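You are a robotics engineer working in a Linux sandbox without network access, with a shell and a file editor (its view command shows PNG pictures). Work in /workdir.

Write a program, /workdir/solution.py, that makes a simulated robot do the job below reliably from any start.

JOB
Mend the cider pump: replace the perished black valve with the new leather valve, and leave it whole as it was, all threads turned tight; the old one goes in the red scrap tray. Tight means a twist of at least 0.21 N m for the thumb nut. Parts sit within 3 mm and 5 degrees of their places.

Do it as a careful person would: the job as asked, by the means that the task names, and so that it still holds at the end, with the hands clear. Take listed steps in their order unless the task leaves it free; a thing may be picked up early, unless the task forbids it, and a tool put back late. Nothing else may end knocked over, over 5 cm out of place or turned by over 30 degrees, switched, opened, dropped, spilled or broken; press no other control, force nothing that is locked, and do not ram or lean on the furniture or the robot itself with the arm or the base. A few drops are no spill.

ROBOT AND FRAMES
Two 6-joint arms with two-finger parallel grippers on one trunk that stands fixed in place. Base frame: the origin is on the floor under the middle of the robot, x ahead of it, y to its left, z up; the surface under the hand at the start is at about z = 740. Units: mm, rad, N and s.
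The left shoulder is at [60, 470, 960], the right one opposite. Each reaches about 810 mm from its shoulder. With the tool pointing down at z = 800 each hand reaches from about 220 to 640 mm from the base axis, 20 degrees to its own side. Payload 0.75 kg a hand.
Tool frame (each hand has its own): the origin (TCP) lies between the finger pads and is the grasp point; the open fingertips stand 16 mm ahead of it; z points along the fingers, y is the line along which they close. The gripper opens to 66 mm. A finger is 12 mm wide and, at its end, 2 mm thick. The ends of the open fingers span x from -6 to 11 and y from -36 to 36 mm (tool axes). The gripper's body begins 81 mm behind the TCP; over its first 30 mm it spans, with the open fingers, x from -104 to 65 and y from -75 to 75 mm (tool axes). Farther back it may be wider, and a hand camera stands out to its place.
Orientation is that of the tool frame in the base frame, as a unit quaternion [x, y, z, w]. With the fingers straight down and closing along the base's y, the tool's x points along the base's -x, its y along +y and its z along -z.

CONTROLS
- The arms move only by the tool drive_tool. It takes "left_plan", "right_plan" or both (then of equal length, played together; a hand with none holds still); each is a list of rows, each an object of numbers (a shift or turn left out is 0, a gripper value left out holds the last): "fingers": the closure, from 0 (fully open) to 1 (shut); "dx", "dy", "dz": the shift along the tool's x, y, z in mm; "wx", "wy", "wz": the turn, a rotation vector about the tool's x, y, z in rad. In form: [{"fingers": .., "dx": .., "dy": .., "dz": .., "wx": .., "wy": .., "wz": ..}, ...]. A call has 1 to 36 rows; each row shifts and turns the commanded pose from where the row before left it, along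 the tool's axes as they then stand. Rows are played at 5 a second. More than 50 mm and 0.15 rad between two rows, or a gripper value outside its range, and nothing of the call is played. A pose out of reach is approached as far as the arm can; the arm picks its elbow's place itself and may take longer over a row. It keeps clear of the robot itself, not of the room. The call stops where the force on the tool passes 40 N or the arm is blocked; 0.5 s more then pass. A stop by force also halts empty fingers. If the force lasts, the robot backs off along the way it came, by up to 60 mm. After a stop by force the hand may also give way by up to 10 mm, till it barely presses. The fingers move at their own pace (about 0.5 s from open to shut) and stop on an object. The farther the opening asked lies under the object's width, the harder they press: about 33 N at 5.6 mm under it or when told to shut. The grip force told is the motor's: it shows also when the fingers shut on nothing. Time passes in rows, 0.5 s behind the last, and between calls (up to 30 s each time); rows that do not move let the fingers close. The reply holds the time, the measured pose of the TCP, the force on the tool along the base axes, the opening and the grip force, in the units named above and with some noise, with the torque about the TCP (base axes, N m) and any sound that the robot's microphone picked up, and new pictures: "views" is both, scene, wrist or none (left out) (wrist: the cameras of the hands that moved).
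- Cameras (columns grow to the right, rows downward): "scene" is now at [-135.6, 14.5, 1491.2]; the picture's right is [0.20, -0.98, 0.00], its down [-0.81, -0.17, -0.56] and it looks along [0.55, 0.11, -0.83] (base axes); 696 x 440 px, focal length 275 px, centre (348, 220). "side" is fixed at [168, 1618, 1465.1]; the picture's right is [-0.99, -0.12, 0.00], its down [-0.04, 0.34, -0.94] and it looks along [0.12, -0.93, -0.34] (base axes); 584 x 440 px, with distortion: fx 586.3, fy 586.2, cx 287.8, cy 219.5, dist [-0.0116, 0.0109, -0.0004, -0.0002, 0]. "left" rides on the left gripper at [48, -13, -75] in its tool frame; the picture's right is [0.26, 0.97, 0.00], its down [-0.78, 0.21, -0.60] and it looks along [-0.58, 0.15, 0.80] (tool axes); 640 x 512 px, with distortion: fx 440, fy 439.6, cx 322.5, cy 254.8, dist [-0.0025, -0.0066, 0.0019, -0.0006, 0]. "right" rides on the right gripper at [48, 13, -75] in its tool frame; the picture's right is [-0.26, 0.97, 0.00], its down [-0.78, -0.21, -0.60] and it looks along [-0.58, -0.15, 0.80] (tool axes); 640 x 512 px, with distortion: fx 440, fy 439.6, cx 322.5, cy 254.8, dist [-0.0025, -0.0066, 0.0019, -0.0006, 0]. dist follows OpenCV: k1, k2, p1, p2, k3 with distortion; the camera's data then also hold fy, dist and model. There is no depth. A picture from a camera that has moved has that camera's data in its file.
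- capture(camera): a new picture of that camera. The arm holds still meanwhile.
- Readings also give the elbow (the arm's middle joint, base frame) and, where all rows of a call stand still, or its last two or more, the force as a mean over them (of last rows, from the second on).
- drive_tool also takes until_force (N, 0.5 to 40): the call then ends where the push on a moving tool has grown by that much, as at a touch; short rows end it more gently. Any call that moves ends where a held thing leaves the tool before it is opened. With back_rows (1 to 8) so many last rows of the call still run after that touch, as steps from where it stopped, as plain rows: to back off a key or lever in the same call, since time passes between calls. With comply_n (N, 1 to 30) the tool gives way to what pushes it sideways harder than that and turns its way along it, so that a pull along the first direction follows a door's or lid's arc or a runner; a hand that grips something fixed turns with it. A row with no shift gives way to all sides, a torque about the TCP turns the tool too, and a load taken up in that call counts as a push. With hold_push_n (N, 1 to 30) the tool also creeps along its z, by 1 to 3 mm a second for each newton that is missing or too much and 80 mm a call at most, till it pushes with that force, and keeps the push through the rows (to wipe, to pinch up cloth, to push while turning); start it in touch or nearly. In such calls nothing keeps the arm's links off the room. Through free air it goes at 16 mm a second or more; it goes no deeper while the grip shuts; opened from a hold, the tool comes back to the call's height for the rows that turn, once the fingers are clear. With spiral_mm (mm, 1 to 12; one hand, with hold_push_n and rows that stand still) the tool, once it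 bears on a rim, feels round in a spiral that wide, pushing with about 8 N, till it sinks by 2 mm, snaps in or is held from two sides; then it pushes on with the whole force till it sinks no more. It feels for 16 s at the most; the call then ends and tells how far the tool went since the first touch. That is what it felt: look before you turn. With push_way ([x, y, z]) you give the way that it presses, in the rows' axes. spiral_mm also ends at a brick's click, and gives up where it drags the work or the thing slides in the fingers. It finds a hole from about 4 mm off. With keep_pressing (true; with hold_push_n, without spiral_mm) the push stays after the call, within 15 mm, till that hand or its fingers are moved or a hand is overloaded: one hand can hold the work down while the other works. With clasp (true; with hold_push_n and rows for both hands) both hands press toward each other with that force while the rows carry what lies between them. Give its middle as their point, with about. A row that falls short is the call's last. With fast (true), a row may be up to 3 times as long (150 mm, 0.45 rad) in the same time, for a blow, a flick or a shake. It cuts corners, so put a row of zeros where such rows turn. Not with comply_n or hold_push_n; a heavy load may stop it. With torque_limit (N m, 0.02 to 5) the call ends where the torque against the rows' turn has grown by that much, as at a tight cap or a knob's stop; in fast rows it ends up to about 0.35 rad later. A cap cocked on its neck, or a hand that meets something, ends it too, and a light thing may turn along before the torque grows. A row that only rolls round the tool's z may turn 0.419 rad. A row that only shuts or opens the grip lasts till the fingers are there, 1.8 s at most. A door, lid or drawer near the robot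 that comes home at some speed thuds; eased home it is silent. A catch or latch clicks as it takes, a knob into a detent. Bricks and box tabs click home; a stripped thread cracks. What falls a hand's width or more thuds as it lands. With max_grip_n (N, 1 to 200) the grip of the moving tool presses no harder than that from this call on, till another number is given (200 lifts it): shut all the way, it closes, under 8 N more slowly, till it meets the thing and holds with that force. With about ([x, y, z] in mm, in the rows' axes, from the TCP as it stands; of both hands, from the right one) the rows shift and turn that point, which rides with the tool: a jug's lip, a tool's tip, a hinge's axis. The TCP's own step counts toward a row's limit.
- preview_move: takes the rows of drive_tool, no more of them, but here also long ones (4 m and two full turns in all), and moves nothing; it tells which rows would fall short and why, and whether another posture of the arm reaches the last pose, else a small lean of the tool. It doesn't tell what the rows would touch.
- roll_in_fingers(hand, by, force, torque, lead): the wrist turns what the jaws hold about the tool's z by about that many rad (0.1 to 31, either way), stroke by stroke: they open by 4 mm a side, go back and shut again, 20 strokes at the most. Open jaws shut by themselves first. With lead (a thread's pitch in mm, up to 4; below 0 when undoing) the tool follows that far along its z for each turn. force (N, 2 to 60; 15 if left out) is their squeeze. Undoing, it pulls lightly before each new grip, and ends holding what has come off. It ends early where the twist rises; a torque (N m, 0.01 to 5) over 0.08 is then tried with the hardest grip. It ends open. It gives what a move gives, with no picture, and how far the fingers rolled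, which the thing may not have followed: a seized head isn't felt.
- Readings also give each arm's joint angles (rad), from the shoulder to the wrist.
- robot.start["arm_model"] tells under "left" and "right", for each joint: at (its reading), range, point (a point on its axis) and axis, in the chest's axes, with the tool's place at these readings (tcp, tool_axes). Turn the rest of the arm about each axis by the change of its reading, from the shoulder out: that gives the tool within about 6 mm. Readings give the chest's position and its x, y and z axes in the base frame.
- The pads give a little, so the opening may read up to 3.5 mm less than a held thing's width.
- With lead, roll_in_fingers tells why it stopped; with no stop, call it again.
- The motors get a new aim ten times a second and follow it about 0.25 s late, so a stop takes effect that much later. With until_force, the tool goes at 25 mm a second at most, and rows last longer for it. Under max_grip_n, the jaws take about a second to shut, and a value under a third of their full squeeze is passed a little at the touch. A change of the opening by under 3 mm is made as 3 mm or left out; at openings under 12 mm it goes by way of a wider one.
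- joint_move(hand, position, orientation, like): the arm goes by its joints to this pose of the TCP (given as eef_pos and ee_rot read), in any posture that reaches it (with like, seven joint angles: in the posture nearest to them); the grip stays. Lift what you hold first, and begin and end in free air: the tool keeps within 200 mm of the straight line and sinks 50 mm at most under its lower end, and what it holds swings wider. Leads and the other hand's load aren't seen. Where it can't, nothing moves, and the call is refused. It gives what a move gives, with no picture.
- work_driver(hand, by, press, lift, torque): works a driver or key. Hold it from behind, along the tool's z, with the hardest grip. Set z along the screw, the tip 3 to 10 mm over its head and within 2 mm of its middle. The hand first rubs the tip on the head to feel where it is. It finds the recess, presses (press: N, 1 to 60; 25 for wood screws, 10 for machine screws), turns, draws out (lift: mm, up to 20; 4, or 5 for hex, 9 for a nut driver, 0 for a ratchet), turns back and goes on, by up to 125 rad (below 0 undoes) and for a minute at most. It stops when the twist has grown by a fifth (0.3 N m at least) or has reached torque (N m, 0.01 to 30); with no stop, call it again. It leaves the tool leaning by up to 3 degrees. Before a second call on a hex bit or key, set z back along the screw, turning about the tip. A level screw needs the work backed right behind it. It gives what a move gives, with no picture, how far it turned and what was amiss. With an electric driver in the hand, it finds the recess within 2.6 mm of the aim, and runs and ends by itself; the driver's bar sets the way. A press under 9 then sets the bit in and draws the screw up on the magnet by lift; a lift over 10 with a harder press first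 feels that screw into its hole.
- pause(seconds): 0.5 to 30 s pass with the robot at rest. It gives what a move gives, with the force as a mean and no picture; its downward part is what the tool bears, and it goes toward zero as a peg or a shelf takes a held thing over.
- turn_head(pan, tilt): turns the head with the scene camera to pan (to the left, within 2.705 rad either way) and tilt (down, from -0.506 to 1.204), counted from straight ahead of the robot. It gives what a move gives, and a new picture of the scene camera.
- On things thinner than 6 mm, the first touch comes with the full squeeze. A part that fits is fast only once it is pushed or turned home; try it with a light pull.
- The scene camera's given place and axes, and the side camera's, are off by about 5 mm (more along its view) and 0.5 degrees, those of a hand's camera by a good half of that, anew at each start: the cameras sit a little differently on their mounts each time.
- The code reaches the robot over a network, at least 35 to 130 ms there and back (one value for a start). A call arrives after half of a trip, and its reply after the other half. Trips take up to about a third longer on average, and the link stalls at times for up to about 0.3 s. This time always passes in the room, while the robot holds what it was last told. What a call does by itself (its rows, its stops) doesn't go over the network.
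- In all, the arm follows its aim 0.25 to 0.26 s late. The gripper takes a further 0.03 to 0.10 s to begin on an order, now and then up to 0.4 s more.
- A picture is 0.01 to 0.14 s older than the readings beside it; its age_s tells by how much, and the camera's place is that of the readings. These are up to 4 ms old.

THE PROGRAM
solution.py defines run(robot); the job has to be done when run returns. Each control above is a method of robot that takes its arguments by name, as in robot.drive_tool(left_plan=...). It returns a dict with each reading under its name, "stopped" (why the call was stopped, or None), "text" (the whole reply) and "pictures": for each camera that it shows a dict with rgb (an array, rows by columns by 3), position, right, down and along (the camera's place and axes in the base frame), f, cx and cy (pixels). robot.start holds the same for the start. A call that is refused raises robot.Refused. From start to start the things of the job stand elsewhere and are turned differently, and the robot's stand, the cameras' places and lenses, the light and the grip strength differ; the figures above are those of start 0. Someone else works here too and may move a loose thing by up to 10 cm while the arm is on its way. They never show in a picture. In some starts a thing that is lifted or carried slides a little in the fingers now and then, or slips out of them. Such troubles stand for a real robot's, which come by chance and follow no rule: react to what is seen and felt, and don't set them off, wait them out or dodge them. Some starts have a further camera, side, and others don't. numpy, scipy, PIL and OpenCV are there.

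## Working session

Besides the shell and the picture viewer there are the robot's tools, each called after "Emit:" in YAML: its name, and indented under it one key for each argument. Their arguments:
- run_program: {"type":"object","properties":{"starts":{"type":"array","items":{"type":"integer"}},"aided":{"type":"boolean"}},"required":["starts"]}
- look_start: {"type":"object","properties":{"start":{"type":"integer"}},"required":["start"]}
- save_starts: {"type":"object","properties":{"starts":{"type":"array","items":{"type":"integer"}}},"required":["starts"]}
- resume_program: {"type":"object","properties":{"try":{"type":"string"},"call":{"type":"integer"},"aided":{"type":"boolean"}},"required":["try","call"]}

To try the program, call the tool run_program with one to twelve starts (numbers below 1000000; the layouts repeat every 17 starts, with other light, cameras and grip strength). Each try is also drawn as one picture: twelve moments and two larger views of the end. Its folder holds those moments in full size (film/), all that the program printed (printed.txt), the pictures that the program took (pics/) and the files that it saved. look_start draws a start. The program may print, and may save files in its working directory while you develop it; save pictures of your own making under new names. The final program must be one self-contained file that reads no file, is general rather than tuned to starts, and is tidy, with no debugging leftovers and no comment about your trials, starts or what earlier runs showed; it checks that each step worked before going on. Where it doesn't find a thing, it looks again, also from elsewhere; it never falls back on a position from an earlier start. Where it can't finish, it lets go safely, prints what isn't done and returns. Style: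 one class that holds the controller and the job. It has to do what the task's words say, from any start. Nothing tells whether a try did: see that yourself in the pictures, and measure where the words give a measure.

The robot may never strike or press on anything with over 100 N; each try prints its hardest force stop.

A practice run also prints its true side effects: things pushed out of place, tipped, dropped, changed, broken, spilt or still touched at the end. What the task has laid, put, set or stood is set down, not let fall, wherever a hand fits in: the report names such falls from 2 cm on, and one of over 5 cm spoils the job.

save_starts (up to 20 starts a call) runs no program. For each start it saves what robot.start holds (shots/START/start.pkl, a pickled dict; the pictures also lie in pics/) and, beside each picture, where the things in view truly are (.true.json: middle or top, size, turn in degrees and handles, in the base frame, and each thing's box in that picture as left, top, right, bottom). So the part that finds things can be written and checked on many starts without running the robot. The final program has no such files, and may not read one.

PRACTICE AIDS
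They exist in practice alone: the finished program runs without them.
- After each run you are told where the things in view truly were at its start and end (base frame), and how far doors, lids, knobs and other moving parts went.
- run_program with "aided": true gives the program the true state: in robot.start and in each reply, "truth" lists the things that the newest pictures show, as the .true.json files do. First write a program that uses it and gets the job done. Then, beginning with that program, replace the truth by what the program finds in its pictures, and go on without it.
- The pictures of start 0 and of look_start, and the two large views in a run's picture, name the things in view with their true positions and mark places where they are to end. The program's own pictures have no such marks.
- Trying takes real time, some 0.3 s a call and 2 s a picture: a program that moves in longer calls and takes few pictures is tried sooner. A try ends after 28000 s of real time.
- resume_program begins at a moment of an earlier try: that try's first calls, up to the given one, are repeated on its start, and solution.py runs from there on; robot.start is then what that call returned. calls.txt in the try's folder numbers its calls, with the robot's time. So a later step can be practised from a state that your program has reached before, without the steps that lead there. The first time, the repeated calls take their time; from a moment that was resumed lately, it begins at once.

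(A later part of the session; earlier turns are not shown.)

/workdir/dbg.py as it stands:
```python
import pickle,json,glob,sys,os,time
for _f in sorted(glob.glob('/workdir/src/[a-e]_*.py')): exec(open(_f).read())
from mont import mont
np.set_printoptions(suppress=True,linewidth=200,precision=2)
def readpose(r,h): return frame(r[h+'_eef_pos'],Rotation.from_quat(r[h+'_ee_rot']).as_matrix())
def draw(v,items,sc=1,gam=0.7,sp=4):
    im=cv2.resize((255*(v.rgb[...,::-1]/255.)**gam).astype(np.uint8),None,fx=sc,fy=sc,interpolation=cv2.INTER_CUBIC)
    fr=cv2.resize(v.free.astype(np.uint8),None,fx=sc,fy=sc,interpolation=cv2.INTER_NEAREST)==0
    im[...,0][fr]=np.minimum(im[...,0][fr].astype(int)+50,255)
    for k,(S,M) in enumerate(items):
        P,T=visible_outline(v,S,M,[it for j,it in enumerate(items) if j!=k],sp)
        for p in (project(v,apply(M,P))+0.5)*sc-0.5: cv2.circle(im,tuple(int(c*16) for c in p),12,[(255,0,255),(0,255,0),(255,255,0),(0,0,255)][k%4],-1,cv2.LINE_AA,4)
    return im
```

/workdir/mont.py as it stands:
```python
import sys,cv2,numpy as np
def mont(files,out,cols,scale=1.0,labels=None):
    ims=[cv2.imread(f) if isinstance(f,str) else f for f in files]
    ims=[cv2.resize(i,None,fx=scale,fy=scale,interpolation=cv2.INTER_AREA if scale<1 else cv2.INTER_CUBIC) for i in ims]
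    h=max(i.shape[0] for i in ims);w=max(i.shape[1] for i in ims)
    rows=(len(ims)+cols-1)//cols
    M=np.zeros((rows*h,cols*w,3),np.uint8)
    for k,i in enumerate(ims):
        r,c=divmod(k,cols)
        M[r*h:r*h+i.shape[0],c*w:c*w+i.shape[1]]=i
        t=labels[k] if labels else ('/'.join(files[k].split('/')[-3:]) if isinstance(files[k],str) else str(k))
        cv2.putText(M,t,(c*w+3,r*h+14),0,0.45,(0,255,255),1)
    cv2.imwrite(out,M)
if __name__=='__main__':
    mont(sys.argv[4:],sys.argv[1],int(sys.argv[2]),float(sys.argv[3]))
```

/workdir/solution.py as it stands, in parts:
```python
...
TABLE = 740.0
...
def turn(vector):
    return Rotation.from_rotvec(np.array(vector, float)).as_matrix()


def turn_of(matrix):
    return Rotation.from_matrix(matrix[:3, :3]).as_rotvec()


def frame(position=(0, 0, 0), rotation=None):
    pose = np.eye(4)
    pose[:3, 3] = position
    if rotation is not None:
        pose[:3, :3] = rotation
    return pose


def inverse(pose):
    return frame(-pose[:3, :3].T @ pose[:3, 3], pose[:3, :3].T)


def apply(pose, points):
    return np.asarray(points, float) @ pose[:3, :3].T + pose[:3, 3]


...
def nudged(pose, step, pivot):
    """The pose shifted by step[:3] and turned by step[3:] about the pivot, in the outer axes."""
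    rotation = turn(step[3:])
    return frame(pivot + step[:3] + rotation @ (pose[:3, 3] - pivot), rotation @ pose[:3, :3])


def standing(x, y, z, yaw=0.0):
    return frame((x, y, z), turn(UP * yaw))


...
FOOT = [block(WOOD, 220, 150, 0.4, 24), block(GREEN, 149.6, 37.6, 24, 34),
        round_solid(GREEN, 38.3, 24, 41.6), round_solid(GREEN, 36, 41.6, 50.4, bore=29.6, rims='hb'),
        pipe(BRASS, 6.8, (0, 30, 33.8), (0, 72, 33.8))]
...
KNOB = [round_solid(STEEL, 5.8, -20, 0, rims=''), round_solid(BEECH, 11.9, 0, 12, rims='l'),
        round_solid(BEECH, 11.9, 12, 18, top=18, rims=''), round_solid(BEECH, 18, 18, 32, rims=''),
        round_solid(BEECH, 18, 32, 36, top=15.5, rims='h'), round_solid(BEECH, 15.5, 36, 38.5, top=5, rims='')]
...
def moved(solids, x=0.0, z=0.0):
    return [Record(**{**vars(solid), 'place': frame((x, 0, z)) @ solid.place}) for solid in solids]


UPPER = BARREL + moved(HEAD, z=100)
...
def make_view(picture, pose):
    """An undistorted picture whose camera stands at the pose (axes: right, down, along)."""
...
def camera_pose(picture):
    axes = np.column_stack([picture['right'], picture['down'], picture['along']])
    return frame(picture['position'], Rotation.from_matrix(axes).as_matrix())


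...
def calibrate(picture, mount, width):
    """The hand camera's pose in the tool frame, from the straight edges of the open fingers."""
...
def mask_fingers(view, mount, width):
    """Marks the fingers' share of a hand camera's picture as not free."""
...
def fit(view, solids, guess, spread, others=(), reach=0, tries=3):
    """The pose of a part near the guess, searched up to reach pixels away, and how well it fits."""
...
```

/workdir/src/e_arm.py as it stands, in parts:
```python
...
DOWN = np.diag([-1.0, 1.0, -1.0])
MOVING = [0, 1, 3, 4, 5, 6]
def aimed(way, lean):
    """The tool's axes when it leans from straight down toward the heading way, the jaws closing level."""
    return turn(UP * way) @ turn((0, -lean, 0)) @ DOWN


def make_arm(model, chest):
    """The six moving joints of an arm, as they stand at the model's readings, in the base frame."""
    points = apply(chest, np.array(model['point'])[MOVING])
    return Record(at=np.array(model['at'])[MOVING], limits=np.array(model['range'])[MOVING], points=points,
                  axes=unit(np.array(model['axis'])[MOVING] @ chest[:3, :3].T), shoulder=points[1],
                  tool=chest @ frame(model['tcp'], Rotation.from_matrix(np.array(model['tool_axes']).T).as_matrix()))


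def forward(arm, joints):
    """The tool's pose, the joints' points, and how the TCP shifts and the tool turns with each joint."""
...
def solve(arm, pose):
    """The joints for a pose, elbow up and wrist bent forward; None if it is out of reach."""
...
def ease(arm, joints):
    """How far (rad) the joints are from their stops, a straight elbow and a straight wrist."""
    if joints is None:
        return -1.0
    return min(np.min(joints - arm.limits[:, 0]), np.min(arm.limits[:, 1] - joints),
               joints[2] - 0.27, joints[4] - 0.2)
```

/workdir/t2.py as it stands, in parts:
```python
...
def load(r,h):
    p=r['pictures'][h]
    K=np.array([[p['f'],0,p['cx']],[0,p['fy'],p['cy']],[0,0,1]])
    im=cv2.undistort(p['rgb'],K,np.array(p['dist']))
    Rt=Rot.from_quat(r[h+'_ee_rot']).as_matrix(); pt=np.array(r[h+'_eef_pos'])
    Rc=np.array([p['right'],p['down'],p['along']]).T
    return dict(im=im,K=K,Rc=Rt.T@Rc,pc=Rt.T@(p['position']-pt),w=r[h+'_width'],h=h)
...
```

```bash
cd /workdir
cat >> src/e_arm.py <<'E'

# The tool truly lies off its reading by offsets of the joints, of the arm's stand and of the tool's flange.
ERROR_SPREAD = np.r_[[0.007] * 3, [0.035] * 3, [0.003] * 12, [5.0] * 3, [0.01] * 3, [1.5] * 3, [0.006] * 3]
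ERROR_REST = np.r_[[0.7] * 3, [0.004] * 3]


def carried(offset):
    """How a small shift and turn of a body at one point shows at another point, offset from it."""
    link = np.eye(6)
    link[:3, 3:] = np.cross(np.eye(3), offset).T
    return link


def error_terms(arm, joints):
    tool, _, slopes = forward(arm, joints)
    return np.hstack([slopes, slopes * np.sin(joints), slopes * np.cos(joints),
                      carried(tool[:3, 3] - arm.shoulder), np.kron(np.eye(2), tool[:3, :3])])

E
cat > src/m_core.py <<'E'

HANDS = ('left', 'right')
FULL_WIDTH = 66.0
ROW_KEYS = ('dx', 'dy', 'dz', 'wx', 'wy', 'wz')


class PumpMender:
    """Controls both arms and does the job."""

    def __init__(self, robot):
        self.robot, self.now = robot, robot.start
        chest = frame(self.now['chest position'], np.array(self.now['chest axes']).T)
        self.arms = {hand: make_arm(self.now['arm_model'][hand], chest) for hand in HANDS}
        self.mounts = {}
        size = len(ERROR_SPREAD)
        self.slots = {'left': slice(0, size), 'right': slice(size, 2 * size), 'foot': slice(2 * size, None)}
        self.belief = np.zeros(2 * size + 3)
        self.doubt = np.diag(np.r_[ERROR_SPREAD, ERROR_SPREAD, 50, 50, 0.5] ** 2)

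    # ------------------------------------------------------------ where the hands are

    def read(self, hand):
        return frame(self.now[hand + '_eef_pos'], Rotation.from_quat(self.now[hand + '_ee_rot']).as_matrix())

    def joints(self, hand):
        return np.array(self.now[hand + '_joint angles'])[MOVING]

    def width(self, hand):
        return float(self.now[hand + '_width'])

    def offset(self, hand, joints):
        return error_terms(self.arms[hand], joints) @ self.belief[self.slots[hand]]

    def tool(self, hand):
        """The best guess of the tool's true pose."""
        read = self.read(hand)
        return nudged(read, self.offset(hand, self.joints(hand)), read[:3, 3])

    def as_read(self, hand, pose):
        """What the readings will say when the tool truly is at the pose."""
        read = nudged(pose, -self.offset(hand, self.joints(hand)), pose[:3, 3])
        for _ in range(2):
            joints = solve(self.arms[hand], read)
            if joints is not None:
                read = nudged(pose, -self.offset(hand, joints), pose[:3, 3])
        return read

    def foot(self):
        x, y, yaw = self.belief[self.slots['foot']]
        return standing(x, y, TABLE, yaw)

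    def learn(self, hand, seen, solids):
        """Takes a fit of the pump's foot into the belief about the hand's offsets and the foot's place."""
        middle = np.mean([solid.place[:3, 3] for solid in solids], 0)
        foot, tool = self.foot(), self.tool(hand)
        pivot = apply(seen.pose, middle)
        from_tool = carried(pivot - tool[:3, 3])
        slope = np.zeros((6, len(self.belief)))
        slope[:, self.slots[hand]] = -from_tool @ error_terms(self.arms[hand], self.joints(hand))
        slope[:, self.slots['foot']] = carried(pivot - foot[:3, 3])[:, [0, 1, 5]]
        noise = 9 * np.linalg.inv(seen.weight) + from_tool @ np.diag(ERROR_REST ** 2) @ from_tool.T
        surprise = np.r_[pivot - apply(foot, middle), turn_of(seen.pose @ inverse(foot))]
        expected = np.linalg.inv(slope @ self.doubt @ slope.T + noise)
        gain = self.doubt @ slope.T @ expected
        self.belief = self.belief + gain @ surprise
        self.doubt = self.doubt - gain @ slope @ self.doubt
        seen.pose = self.tool(hand) @ inverse(tool) @ seen.pose
        return surprise @ expected @ surprise

    # ------------------------------------------------------------ moving

    def drive(self, hand, rows, **options):
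        self.now = self.robot.drive_tool(**{hand + '_plan': rows}, **options)
        return self.now['stopped']

    def rows(self, poses, step=40.0, angle=0.14):
        """The rows that lead in straight pieces through the poses, from the first on."""
        rows = []
        for a, b in zip(poses, poses[1:]):
            shift, twist = b[:3, 3] - a[:3, 3], turn_of(inverse(a) @ b)
            count = int(max(1, np.ceil(np.linalg.norm(shift) / step), np.ceil(np.linalg.norm(twist) / angle)))
            for done in range(count):
                local = (a[:3, :3] @ turn(twist * done / count)).T @ shift
                rows.append(dict(zip(ROW_KEYS, map(float, np.r_[local, twist] / count))))
        return rows

    def move(self, hand, pose, step=40.0, **options):
        return self.drive(hand, self.rows([self.read(hand), self.as_read(hand, pose)], step), **options)

    def settle(self, hand, pose, within=0.7, tries=6):
        """Moves to the pose and then takes out what sag and friction have left."""
        for _ in range(tries):
            tool = self.tool(hand)
            if (np.linalg.norm(tool[:3, 3] - pose[:3, 3]) < within
                    and np.linalg.norm(turn_of(inverse(tool) @ pose)) < 0.012 * within):
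                return True
            if self.move(hand, pose, 20.0):
                break
        return False

    def jaws(self, hand, width, force=None):
        options = {} if force is None else {'max_grip_n': force}
        self.drive(hand, [{'fingers': float(np.clip(1 - width / FULL_WIDTH, 0, 1))}], **options)
        return self.width(hand)

    # ------------------------------------------------------------ looking

    def view(self, hand):
        picture = self.robot.capture(camera=hand)['pictures'][hand]
        view = make_view(picture, self.tool(hand) @ self.mounts[hand])
        mask_fingers(view, self.mounts[hand], self.width(hand))
        return view

    def calibrate_cameras(self):
        for hand in HANDS:
            picture = self.now['pictures'][hand]
            self.mounts[hand], _ = calibrate(picture, inverse(self.read(hand)) @ camera_pose(picture), self.width(hand))
E
cat > exp_base.py <<'E'
import pickle
np.set_printoptions(suppress=True,linewidth=200,precision=2)
PUMP=FOOT+moved(UPPER,z=46)+moved(KNOB,z=186)
class X(PumpMender):
    log=[]
    def truth(s,name):
        return [o for o in s.robot.start['truth'] if o['name']==name and 'centre' in o]
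    def begin(s):
        s.calibrate_cameras()
        o=s.truth('cider pump foot')[0]
        s.belief[-3:]=o['centre'][0],o['centre'][1],np.radians(o['yaw'])
    def fix(s,h,solids,reach=30,tag=''):
        v=s.view(h);f=fit(v,solids,s.foot(),[30,30,30,.1,.1,.1],reach=reach,tries=4)
        s.log.append(dict(tag=tag,h=h,rgb=v.rgb,free=v.free,pose=v.pose,focal=v.focal,centre=v.centre,tool=s.tool(h),fit=f.pose,truth=s.now.get('truth')))
        c=s.learn(h,f,solids) if f.quality>.5 else -1
        print('fix',h,tag,'q %.2f n %d chi %.1f'%(f.quality,f.count,c),(f.pose[:3,3]-s.foot()[:3,3]))
        return f.pose
    def snap(s,h,tag=''):
        v=s.view(h);s.log.append(dict(tag=tag,h=h,rgb=v.rgb,free=v.free,pose=v.pose,focal=v.focal,centre=v.centre,tool=s.tool(h),fit=s.foot(),truth=s.now.get('truth')));return v
    def jgo(s,h,pose):
        q0=s.joints(h);q1=solve(s.arms[h],s.as_read(h,pose))
        assert ease(s.arms[h],q1)>0,('unreachable',q1)
        n=int(np.ceil(abs(q1-q0).max()/0.1))+1
        rows=s.rows([forward(s.arms[h],q0+(q1-q0)*k/n)[0] for k in range(n+1)],45)
        for i in range(0,len(rows),36):
            if s.drive(h,rows[i:i+36]): print('STOP',s.now['stopped'])
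    def st(s,h,tag=''):
        n=s.now;print(tag,'t%.0f'%n['time'],s.tool(h)[:3,3].round(1),'F',n[h+'_contact_force'],'M',n[h+'_wrist_torque'],'w',n[h+'_width'],'g',n[h+'_gripper_force'],n['stopped'] or '',[l for l in n['text'].split('\n') if 'sound' in l or 'hear' in l] or '')
    def save(s):
        pickle.dump(dict(log=s.log,belief=s.belief,doubt=s.doubt,mounts=s.mounts),open('log.pkl','wb'))
def run(robot):
    x=X(robot)
    try: job(x)
    finally: x.save()
E
cat > exp.py <<'E'
def job(x):
    x.begin();h='left'
    x.jgo('right',frame((300,-380,1050),DOWN))
    yaw=x.belief[-1];nut=apply(x.foot(),[-58,0,168])
    x.jgo(h,frame(nut+[0,0,130],aimed(yaw,0)));x.fix(h,PUMP,60)
    x.settle(h,frame(nut+[0,0,70],aimed(yaw+.5,0)),3);x.fix(h,PUMP)
    x.jaws(h,38)
    x.settle(h,frame(nut+[0,0,35],aimed(yaw,0)),1);P=x.fix(h,PUMP)
    G=lambda a,z=175:frame(apply(P,[-58,0,z]),aimed(yaw+a,0))
    x.settle(h,G(0));x.st(h,'at');x.snap(h,'at nut')
    for k in range(22):
        x.drive(h,x.rows([G(0 if k==0 else .5),G(-.5)]));
        x.jaws(h,0)
        if k<2:
            x.st(h,'shut')
            for j in range(5):
                x.drive(h,x.rows([G(0),G(.2)]));x.st(h,'turn')
        else: x.drive(h,x.rows([G(0),G(1.0)]))
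        x.st(h,'stroke %d'%k)
        x.jaws(h,36)
        if k%3==2:
            v=x.snap(h,'s%d'%k);print('   nut',[(o['centre'],o['yaw'],o['tilt']) for o in x.robot.capture(camera=h)['truth'] if o['name']=='thumb nut'])
E
cat > mk.sh <<'E'
cat src/[a-l]_*.py src/m_core.py exp_base.py exp.py > solution.py
E
sh mk.sh
```

```text
(no output)
```

Emit:
run_program:
  starts: [9]
  aided: true

```text
start 9: the program ran to its end; ended at 171 s after 127 calls; force stops 0; side effects: none; picture: runs/006_start9/film.png
truly, at the start (base frame, mm): cider pump foot middle [377.0, 117.0, 822.0], turned -83.0 degrees; new leather valve middle [450.0, 490.0, 753.0], turned -90.0 degrees; copper barrel middle [377.0, 117.0, 836.0], turned -83.0 degrees; pump plunger middle [377.0, 117.0, 875.0], turned -83.0 degrees; pump head middle [359.0, 115.0, 899.0], turned -83.0 degrees; thumb nut middle [371.0, 174.0, 905.0], turned -83.0 degrees; thumb nut middle [384.0, 59.0, 905.0], turned -83.0 degrees; plunger grip middle [377.0, 117.0, 946.0], turned -83.0 degrees; red scrap tray top [514.0, -104.0, 744.0], turned -76.0 degrees; white spares dish middle [450.0, 490.0, 746.0], turned -90.0 degrees; pump leaflet middle [694.0, 260.0, 873.0], turned -79.0 degrees; red scrap tray middle [514.0, -104.0, 752.0], turned -76.0 degrees
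truly, at the end (base frame, mm): cider pump foot middle [379.0, 118.0, 822.0], turned -83.0 degrees; new leather valve middle [450.0, 490.0, 753.0], turned -90.0 degrees; copper barrel middle [380.0, 119.0, 836.0], turned -84.0 degrees; pump plunger middle [380.0, 118.0, 875.0], turned -84.0 degrees; pump head middle [362.0, 116.0, 899.0], turned -84.0 degrees; thumb nut middle [372.0, 176.0, 909.0], turned 128.0 degrees; thumb nut middle [385.0, 61.0, 905.0], turned -83.0 degrees; plunger grip middle [380.0, 118.0, 946.0], turned -84.0 degrees; red scrap tray top [514.0, -104.0, 744.0], turned -76.0 degrees; pump leaflet middle [694.0, 260.0, 873.0], turned -79.0 degrees; red scrap tray middle [514.0, -104.0, 752.0], turned -76.0 degrees; white spares dish middle [450.0, 490.0, 746.0], turned -90.0 degrees
 M [0.15, 0.09, 0.02] w 26.5 g 32.7  
stroke 1 t36 [368.3 170.7 914.3] F [0.5, 0.3, 0.2] M [0.15, 0.09, 0.02] w 26.5 g 32.7  
stroke 2 t43 [369.1 169.9 914.2] F [2.1, -1.4, 0.1] M [0.31, -0.04, -0.04] w 27.0 g 32.9  
   nut [([371.0, 175.0, 905.0], 84.0, 0), ([384.0, 59.0, 905.0], -83.0, 0)]
stroke 3 t50 [369.3 169.5 914.5] F [-0.7, 0.6, -0.5] M [-0.05, -0.25, -0.03] w 25.1 g 32.9  
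stroke 4 t56 [368.9 170.8 914.3] F [0.6, 0.3, 0.5] M [0.23, -0.02, -0.07] w 26.2 g 32.9  
stroke 5 t63 [369.4 170.2 913.9] F [2.3, -2.4, -0.4] M [0.27, -0.08, -0.02] w 27.0 g 33.5  
   nut [([371.0, 175.0, 906.0], -97.0, 0), ([385.0, 60.0, 905.0], -83.0, 0)]
stroke 6 t70 [369.3 170.3 914.1] F [2.9, -1.9, 1.3] M [0.3, -0.01, -0.03] w 25.7 g 33.1  
stroke 7 t76 [369.1 170.5 914.1] F [-0.1, 0.9, 0.0] M [0.09, -0.05, -0.07] w 25.1 g 32.8  
stroke 8 t83 [369.7 170.4 914.3] F [3.3, -2.2, 0.1] M [0.2, -0.01, -0.05] w 26.5 g 32.9  
   nut [([371.0, 175.0, 907.0], 72.0, 0), ([385.0, 60.0, 905.0], -83.0, 0)]
stroke 9 t89 [369.4 170.5 914.2] F [3.0, -2.0, 1.1] M [0.28, 0.01, 0.0] w 26.7 g 33.2  
stroke 10 t96 [370.1 169.3 914.6] F [2.9, -1.3, 0.8] M [0.15, 0.07, -0.01] w 25.1 g 32.6  
stroke 11 t102 [369.7 170.6 914.5] F [0.6, 0.6, 0.1] M [0.17, 0.07, -0.06] w 26.2 g 32.8  
   nut [([372.0, 175.0, 907.0], -109.0, 0), ([385.0, 60.0, 905.0], -83.0, 0)]
stroke 12 t109 [370.  170.3 914.8] F [-1.7, 1.8, -1.6] M [-0.07, -0.27, -0.02] w 26.7 g 33.4  
stroke 13 t116 [370.2 170.1 915. ] F [1.6, -1.2, -0.6] M [0.08, -0.18, -0.02] w 25.1 g 33.2  
stroke 14 t123 [370.  170.4 914.5] F [-0.6, 1.6, -0.5] M [-0.08, -0.27, -0.04] w 26.2 g 32.8  
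   nut [([372.0, 176.0, 908.0], 71.0, 0), ([385.0, 60.0, 905.0], -83.0, 0)]
stroke 15 t130 [370.2 170.3 914.8] F [0.1, 1.2, -0.6] M [-0.06, -0.24, -0.01] w 26.7 g 33.0  
stroke 16 t136 [370.1 170.6 915. ] F [2.6, -1.7, 1.2] M [0.24, 0.06, -0.05] w 25.1 g 33.3  
stroke 17 t143 [370.5 170.3 915. ] F [0.4, 2.0, 0.0] M [-0.15, -0.21, -0.05] w 25.9 g 33.3  
   nut [([372.0, 176.0, 909.0], -111.0, 0), ([385.0, 60.0, 905.0], -83.0, 0)]
stroke 18 t150 [370.4 170.7 915.3] F [2.5, -0.4, 0.8] M [0.25, -0.02, 0.0] w 26.7 g 33.3  
stroke 19 t156 [370.9 169.7 915.2] F [4.2, -1.9, -0.5] M [0.19, 0.1, 0.0] w 25.1 g 33.0  
stroke 20 t163 [370.3 171.2 915. ] F [2.6, -2.0, 2.2] M [0.17, 0.04, -0.05] w 26.2 g 33.1  
   nut [([372.0, 176.0, 909.0], 70.0, 0), ([385.0, 61.0, 905.0], -83.0, 0)]
stroke 21 t170 [370.4 170.7 915.2] F [-0.3, 1.6, 0.0] M [-0.05, -0.29, -0.05] w 26.7 g 32.6
```

```bash
cd /workdir; head -18 runs/006_start9/printed.txt; cat > show.py <<'E'
from dbg import *
def views(run):
    L=pickle.load(open(run+'/log.pkl','rb'));out=[]
    for e in L['log']:
        v=Record(**e);v.tone=cv2.GaussianBlur(16*np.sqrt(v.rgb.astype(np.float32)),(0,0),0.7);out.append(v)
    return out
if __name__=='__main__':
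    V=views(glob.glob('runs/'+sys.argv[1]+'*')[0]);idx=[int(a) for a in sys.argv[4:]] or range(len(V))
    mont([(255*(V[i].rgb[...,::-1]/255.)**.8).astype(np.uint8) for i in idx],'v/m1.png',int(sys.argv[2]),float(sys.argv[3]),[f'{i} {V[i].h} {V[i].tag}' for i in idx])
E
python3 show.py 006 3 0.8 0 1 2 3 4 9
```

```text
fix left  q 0.70 n 660 chi 0.5 [ 0.2  -0.13  0.01]
fix left  q 0.71 n 706 chi 0.4 [ 0.31  0.02 -0.02]
fix left  q 0.65 n 823 chi 1.4 [ 0.27 -0.68 -0.5 ]
at t19 [367.6 170.9 913.1] F [-3.0, 3.9, -0.4] M [-0.06, -0.02, 0.07] w 38.1 g 0.0  
shut t22 [367.1 169.9 913.8] F [-1.5, 2.1, 2.8] M [0.0, 0.01, 0.11] w 25.4 g 33.1  
turn t22 [367.2 169.6 913.9] F [-4.2, 5.9, 0.1] M [-0.01, -0.12, -0.36] w 25.1 g 33.1  
turn t24 [367.5 169.5 914. ] F [-1.7, 2.1, 1.4] M [0.04, -0.15, -0.18] w 25.1 g 32.7  
turn t25 [367.5 170.2 914. ] F [-1.0, 0.8, -0.4] M [0.3, -0.03, -0.05] w 25.1 g 33.1  
turn t26 [367.9 170.4 914.1] F [-1.8, 1.5, -0.9] M [0.17, -0.19, -0.02] w 25.1 g 32.8  
turn t27 [368.6 170.2 914.1] F [-0.6, 1.0, 0.9] M [0.25, -0.16, -0.05] w 25.1 g 33.1  
stroke 0 t27 [368.6 170.2 914.1] F [-0.6, 1.0, 0.9] M [0.25, -0.16, -0.05] w 25.1 g 33.1  
shut t31 [367.1 170.5 913.7] F [-5.1, 4.4, 0.3] M [-0.18, -0.21, 0.07] w 26.5 g 33.4  
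turn t32 [367.4 170.4 913.7] F [-1.9, 2.9, 0.8] M [0.05, 0.04, -0.02] w 26.5 g 33.1  
turn t33 [367.5 170.4 913.8] F [-1.5, 2.5, -0.3] M [0.08, 0.14, -0.01] w 26.5 g 33.3  
turn t34 [367.8 170.4 914.2] F [-2.6, 2.0, 0.4] M [0.1, 0.11, -0.01] w 26.5 g 32.7  
turn t35 [368.  170.5 914.2] F [-3.1, 2.0, 0.0] M [0.0, -0.3, -0.11] w 26.5 g 33.1  
turn t36 [368.3 170.7 914.3] F [0.5, 0.3, 0.2] M [0.15, 0.09, 0.02] w 26.5 g 32.7  
stroke 1 t36 [368.3 170.7 914.3] F [0.5, 0.3, 0.2] M [0.15, 0.09, 0.02] w 26.5 g 32.7  
```

View /workdir/v/m1.png

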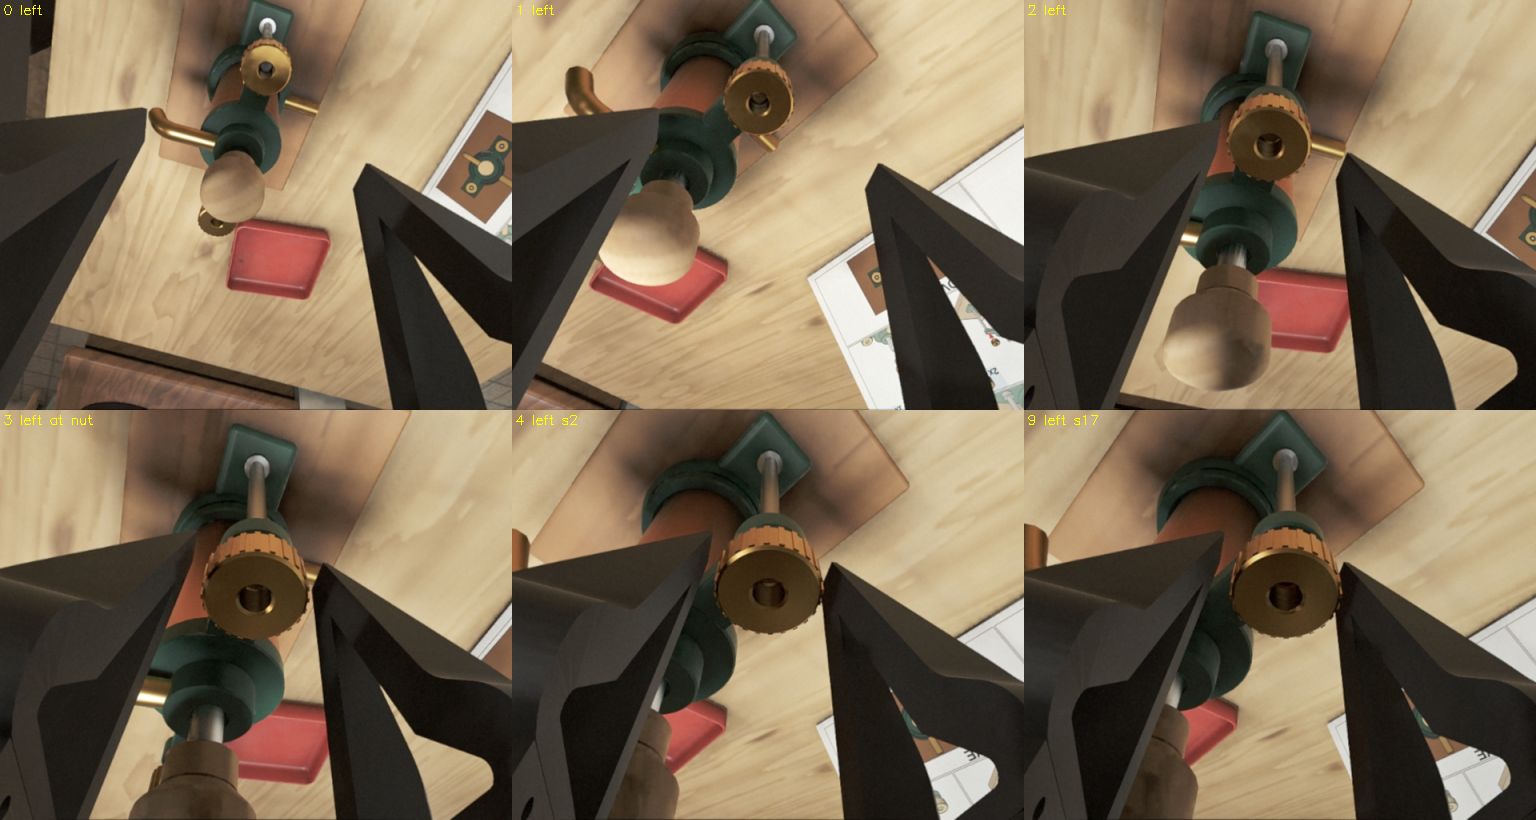

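```bash
cd /workdir; ls -la . src runs; cat mk.sh; wc -l src/* exp*.py
```

```text
.:
total 41268
drwxr-xr-x  8 agent agent     4096 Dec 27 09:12 .
drwxr-xr-x 22 root  root      4096 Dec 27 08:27 ..
-rw-r--r--  1 agent agent 41948290 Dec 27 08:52 V.pkl
-rw-r--r--  1 agent agent      903 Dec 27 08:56 dbg.py
-rw-r--r--  1 agent agent    85349 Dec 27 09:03 errs.pkl
-rw-r--r--  1 agent agent    80459 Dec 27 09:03 errs2.pkl
-rw-r--r--  1 agent agent      975 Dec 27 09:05 exp.py
-rw-r--r--  1 agent agent     1938 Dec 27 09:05 exp_base.py
-rw-r--r--  1 agent agent     3445 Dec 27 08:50 fing.pkl
-rw-r--r--  1 agent agent       66 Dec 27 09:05 mk.sh
-rw-r--r--  1 agent agent      806 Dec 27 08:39 mont.py
drwxr-xr-x  2 agent agent     4096 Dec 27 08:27 pics
drwxr-xr-x  9 agent agent     4096 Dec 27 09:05 runs
drwxr-xr-x 19 agent agent     4096 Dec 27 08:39 shots
-rw-r--r--  1 agent agent      527 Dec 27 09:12 show.py
-rw-r--r--  1 agent agent    31620 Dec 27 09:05 solution.py
drwxr-xr-x  2 agent agent     4096 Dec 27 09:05 src
drwxr-xr-x  3 agent agent     4096 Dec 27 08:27 start0
-rw-r--r--  1 agent agent      589 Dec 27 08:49 t1.py
-rw-r--r--  1 agent agent     5194 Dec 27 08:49 t2.py
-rw-r--r--  1 agent agent     5413 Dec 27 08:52 t3.py
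-rw-r--r--  1 agent agent     1407 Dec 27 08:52 t4.py
-rw-r--r--  1 agent agent      778 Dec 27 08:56 t5.py
-rw-r--r--  1 agent agent     1430 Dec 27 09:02 t6.py
-rw-r--r--  1 agent agent     2753 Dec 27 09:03 t7.py
-rw-r--r--  1 agent agent     2324 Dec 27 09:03 t8.py
drwxr-xr-x  2 agent agent     4096 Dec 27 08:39 v

runs:
total 36
drwxr-xr-x 9 agent agent 4096 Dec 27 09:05 .
drwxr-xr-x 8 agent agent 4096 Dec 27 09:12 ..
drwxr-xr-x 4 agent agent 4096 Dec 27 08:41 002_start0
drwxr-xr-x 4 agent agent 4096 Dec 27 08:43 003_start0
drwxr-xr-x 4 agent agent 4096 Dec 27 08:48 004_start9
drwxr-xr-x 4 agent agent 4096 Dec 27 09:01 005_start0
drwxr-xr-x 4 agent agent 4096 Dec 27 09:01 005_start1
drwxr-xr-x 4 agent agent 4096 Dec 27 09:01 005_start10
drwxr-xr-x 4 agent agent 4096 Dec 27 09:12 006_start9

src:
total 48
drwxr-xr-x 2 agent agent  4096 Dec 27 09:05 .
drwxr-xr-x 8 agent agent  4096 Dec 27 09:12 ..
-rw-r--r-- 1 agent agent  1709 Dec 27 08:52 a_geom.py
-rw-r--r-- 1 agent agent  4820 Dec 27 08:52 b_solid.py
-rw-r--r-- 1 agent agent  1881 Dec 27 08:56 c_parts.py
-rw-r--r-- 1 agent agent 11047 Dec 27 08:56 d_view.py
-rw-r--r-- 1 agent agent  3919 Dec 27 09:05 e_arm.py
-rw-r--r-- 1 agent agent  5331 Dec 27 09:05 m_core.py
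cat src/[a-l]_*.py src/m_core.py exp_base.py exp.py > solution.py
   69 src/a_geom.py
  100 src/b_solid.py
   32 src/c_parts.py
  209 src/d_view.py
   84 src/e_arm.py
  117 src/m_core.py
   22 exp.py
   34 exp_base.py
  667 total
```

```bash
cd /workdir; cat src/a_geom.py src/b_solid.py src/c_parts.py
```

```text
from types import SimpleNamespace as Record

import cv2
import numpy as np
from scipy.optimize import least_squares
from scipy.spatial.transform import Rotation

# ---------------------------------------------------------------- geometry

TABLE = 740.0
UP = np.array([0.0, 0.0, 1.0])


def turn(vector):
    return Rotation.from_rotvec(np.array(vector, float)).as_matrix()


def turn_of(matrix):
    return Rotation.from_matrix(matrix[:3, :3]).as_rotvec()


def frame(position=(0, 0, 0), rotation=None):
    pose = np.eye(4)
    pose[:3, 3] = position
    if rotation is not None:
        pose[:3, :3] = rotation
    return pose


def inverse(pose):
    return frame(-pose[:3, :3].T @ pose[:3, 3], pose[:3, :3].T)


def apply(pose, points):
    return np.asarray(points, float) @ pose[:3, :3].T + pose[:3, 3]


def unit(vector):
    vector = np.asarray(vector, float)
    return vector / (np.linalg.norm(vector, axis=-1, keepdims=True) + 1e-12)


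def wrap(angle):
    return (angle + np.pi) % (2 * np.pi) - np.pi


def heading(vector):
    return float(np.arctan2(vector[1], vector[0]))


def level(angle):
    return np.array([np.cos(angle), np.sin(angle), 0.0])


def aligning(a, b):
    """The least rotation that takes direction a to direction b."""
    axis = np.cross(unit(a), unit(b))
    return turn(unit(axis) * np.arctan2(np.linalg.norm(axis), unit(a) @ unit(b)))


def nudged(pose, step, pivot):
    """The pose shifted by step[:3] and turned by step[3:] about the pivot, in the outer axes."""
    rotation = turn(step[3:])
    return frame(pivot + step[:3] + rotation @ (pose[:3, 3] - pivot), rotation @ pose[:3, :3])


def standing(x, y, z, yaw=0.0):
    return frame((x, y, z), turn(UP * yaw))


# ---------------------------------------------------------------- solids and their outlines

def round_solid(stuff, radius, low, high, x=0.0, y=0.0, top=None, bore=0.0, rims='lh'):
    """An upright cylinder, cone or tube; rims names those of its low and high rims that show."""
    return Record(stuff=stuff, place=frame((x, y, low)), half=None, radius=radius, bore=bore,
                  top=radius if top is None else top, length=high - low, rims=rims)


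def pipe(stuff, radius, start, end):
    way = np.subtract(end, start)
    return Record(stuff=stuff, place=frame(start, aligning(UP, way)), half=None, radius=radius,
                  bore=0.0, top=radius, length=np.linalg.norm(way), rims='')


def block(stuff, length, width, low, high, x=0.0):
    return Record(stuff=stuff, place=frame((x, 0, (low + high) / 2)),
                  half=np.array([length, width, high - low]) / 2)


def entry(solid, origin, rays):
    """Where each ray origin + t * ray enters the solid (t; inf where it misses)."""
    back = inverse(solid.place)
    o, d = apply(back, origin), rays @ back[:3, :3].T + 1e-9
    if solid.half is not None:
        a, b = (-solid.half - o) / d, (solid.half - o) / d
        near, far = np.minimum(a, b).max(1), np.maximum(a, b).min(1)
        return np.where((near < far) & (near > 0), near, np.inf)

    def crossing(radius, slope):
        r = radius + slope * o[2]
        qa = d[:, 0] ** 2 + d[:, 1] ** 2 - (slope * d[:, 2]) ** 2
        qb = o[0] * d[:, 0] + o[1] * d[:, 1] - slope * r * d[:, 2]
        square = qb ** 2 - qa * (o[0] ** 2 + o[1] ** 2 - r ** 2)
        root = np.sqrt(np.where(square > 0, square, np.nan))
        return (-qb - root) / qa, (-qb + root) / qa

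    slope = (solid.top - solid.radius) / solid.length
    a, b = -o[2] / d[:, 2], (solid.length - o[2]) / d[:, 2]
    near, far = np.minimum(a, b), np.maximum(a, b)
    at = o + near[:, None] * d
    across = np.hypot(at[:, 0], at[:, 1])
    first = np.where((across <= solid.radius + slope * at[:, 2]) & (across >= solid.bore), near, np.inf)
    walls = [crossing(solid.radius, slope)[0]] + ([crossing(solid.bore, 0.0)[1]] if solid.bore else [])
    for wall in walls:
        first = np.where((wall > near) & (wall < far) & (wall < first), wall, first)
    return np.where(first > 0, first, np.inf)


def cast(scene, origin, rays):
    """The nearest hit of each ray among (solids, pose) pairs, and the stuff that it is made of."""
    depth, stuff = np.full(len(rays), np.inf), np.zeros(len(rays), int)
    for solids, pose in scene:
        back = inverse(pose)
        o, d = apply(back, origin), rays @ back[:3, :3].T
        for solid in solids:
            t = entry(solid, o, d)
            stuff = np.where(t < depth, solid.stuff, stuff)
            depth = np.minimum(t, depth)
    return depth, stuff


def outline(solids, eye, spacing):
    """Points and tangents along the rims, edges and silhouettes of solids as seen from the eye."""
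    points, tangents = [], []
    for solid in solids:
        lines, rings = [], []
        if solid.half is not None:
            for axis in range(3):
                for signs in ((1, 1), (1, -1), (-1, 1), (-1, -1)):
                    corner = np.roll((1,) + signs, axis) * solid.half
                    lines.append((corner, corner * np.roll((-1, 1, 1), axis)))
        else:
            o = apply(inverse(solid.place), eye)
            slope = (solid.top - solid.radius) / solid.length
            cosine = (solid.radius + slope * o[2]) / (np.hypot(o[0], o[1]) + 1e-9)
            if abs(cosine) < 1:
                for side in (-1, 1):
                    out = level(heading(o) + side * np.arccos(cosine))
                    lines.append((out * solid.radius, out * solid.top + UP * solid.length))
            if 'l' in solid.rims:
                rings.append((solid.radius, 0.0))
            if 'h' in solid.rims:
                rings.append((solid.top, solid.length))
            if solid.bore and 'b' in solid.rims:
                rings.append((solid.bore, solid.length))
        local = [np.zeros((0, 6))]
        for a, b in lines:
            count = int(round(np.linalg.norm(b - a) / spacing))
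            along = (np.arange(count)[:, None] + 0.5) / max(count, 1)
            local.append(np.hstack([a + along * (b - a), np.tile(unit(b - a), (count, 1))]))
        for radius, z in rings:
            angle = np.linspace(0, 2 * np.pi, max(10, int(2 * np.pi * radius / spacing)), endpoint=False)
            c, s = np.cos(angle), np.sin(angle)
            local.append(np.column_stack([radius * c, radius * s, z + 0 * c, -s, c, 0 * c]))
        local = np.vstack(local)
        points.append(apply(solid.place, local[:, :3]))
        tangents.append(local[:, 3:] @ solid.place[:3, :3].T)
    return np.vstack(points), np.vstack(tangents)


# ---------------------------------------------------------------- the parts, each about its own bottom middle
# In the foot's axes x runs along the line of the two tie rods and the spout points along -y.

OTHER, WOOD, GREEN, COPPER, BRASS, STEEL, BEECH, LEATHER, RUBBER, RED, WHITE = range(11)
ROD_X, ROD_TOP = 58.0, 163.0
VALVE_SEAT, CAGE_SEAT, BARREL_SEAT, NUT_SEAT = 43.0, 46.0, 46.0, 156.0

FOOT = [block(WOOD, 220, 150, 0.4, 24), block(GREEN, 149.6, 37.6, 24, 34),
        round_solid(GREEN, 38.3, 24, 41.6), round_solid(GREEN, 36, 41.6, 50.4, bore=29.6, rims='hb'),
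        pipe(BRASS, 6.8, (0, 30, 33.8), (0, 72, 33.8))]
for rod_x in (-ROD_X, ROD_X):
    FOOT += [round_solid(STEEL, 6.5, 34, 38, rod_x), round_solid(STEEL, 3.9, 38, ROD_TOP, rod_x, rims='')]

BARREL = [round_solid(COPPER, 28, 0, 100, rims='l')]
HEAD = [round_solid(GREEN, 28.9, 0, 9.8), round_solid(GREEN, 16.9, 9.8, 23, rims='h'),
        pipe(BRASS, 5.5, (0, -15, 16.6), (0, -45.5, 18.2)), pipe(BRASS, 5.5, (0, -45.5, 18.2), (0, -57.2, 9.6)),
        pipe(BRASS, 5.5, (0, -57.2, 9.6), (0, -60.4, -1.5))]
for rod_x in (-ROD_X, ROD_X):
    HEAD += [round_solid(GREEN, 11.8, 0, 9.8, rod_x), block(GREEN, 24, 17.7, 0, 9.6, rod_x * 0.66)]
KNOB = [round_solid(STEEL, 5.8, -20, 0, rims=''), round_solid(BEECH, 11.9, 0, 12, rims='l'),
        round_solid(BEECH, 11.9, 12, 18, top=18, rims=''), round_solid(BEECH, 18, 18, 32, rims=''),
        round_solid(BEECH, 18, 32, 36, top=15.5, rims='h'), round_solid(BEECH, 15.5, 36, 38.5, top=5, rims='')]
NUT = [round_solid(BRASS, 9, 0, 6.4, rims='l'), round_solid(BRASS, 14, 6.4, 17.7, bore=4, rims='lhb')]
NEW_VALVE = [round_solid(LEATHER, 27, 0, 3, rims='h'), round_solid(BRASS, 12, 3, 17.5)]


def moved(solids, x=0.0, z=0.0):
    return [Record(**{**vars(solid), 'place': frame((x, 0, z)) @ solid.place}) for solid in solids]


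UPPER = BARREL + moved(HEAD, z=100)
```

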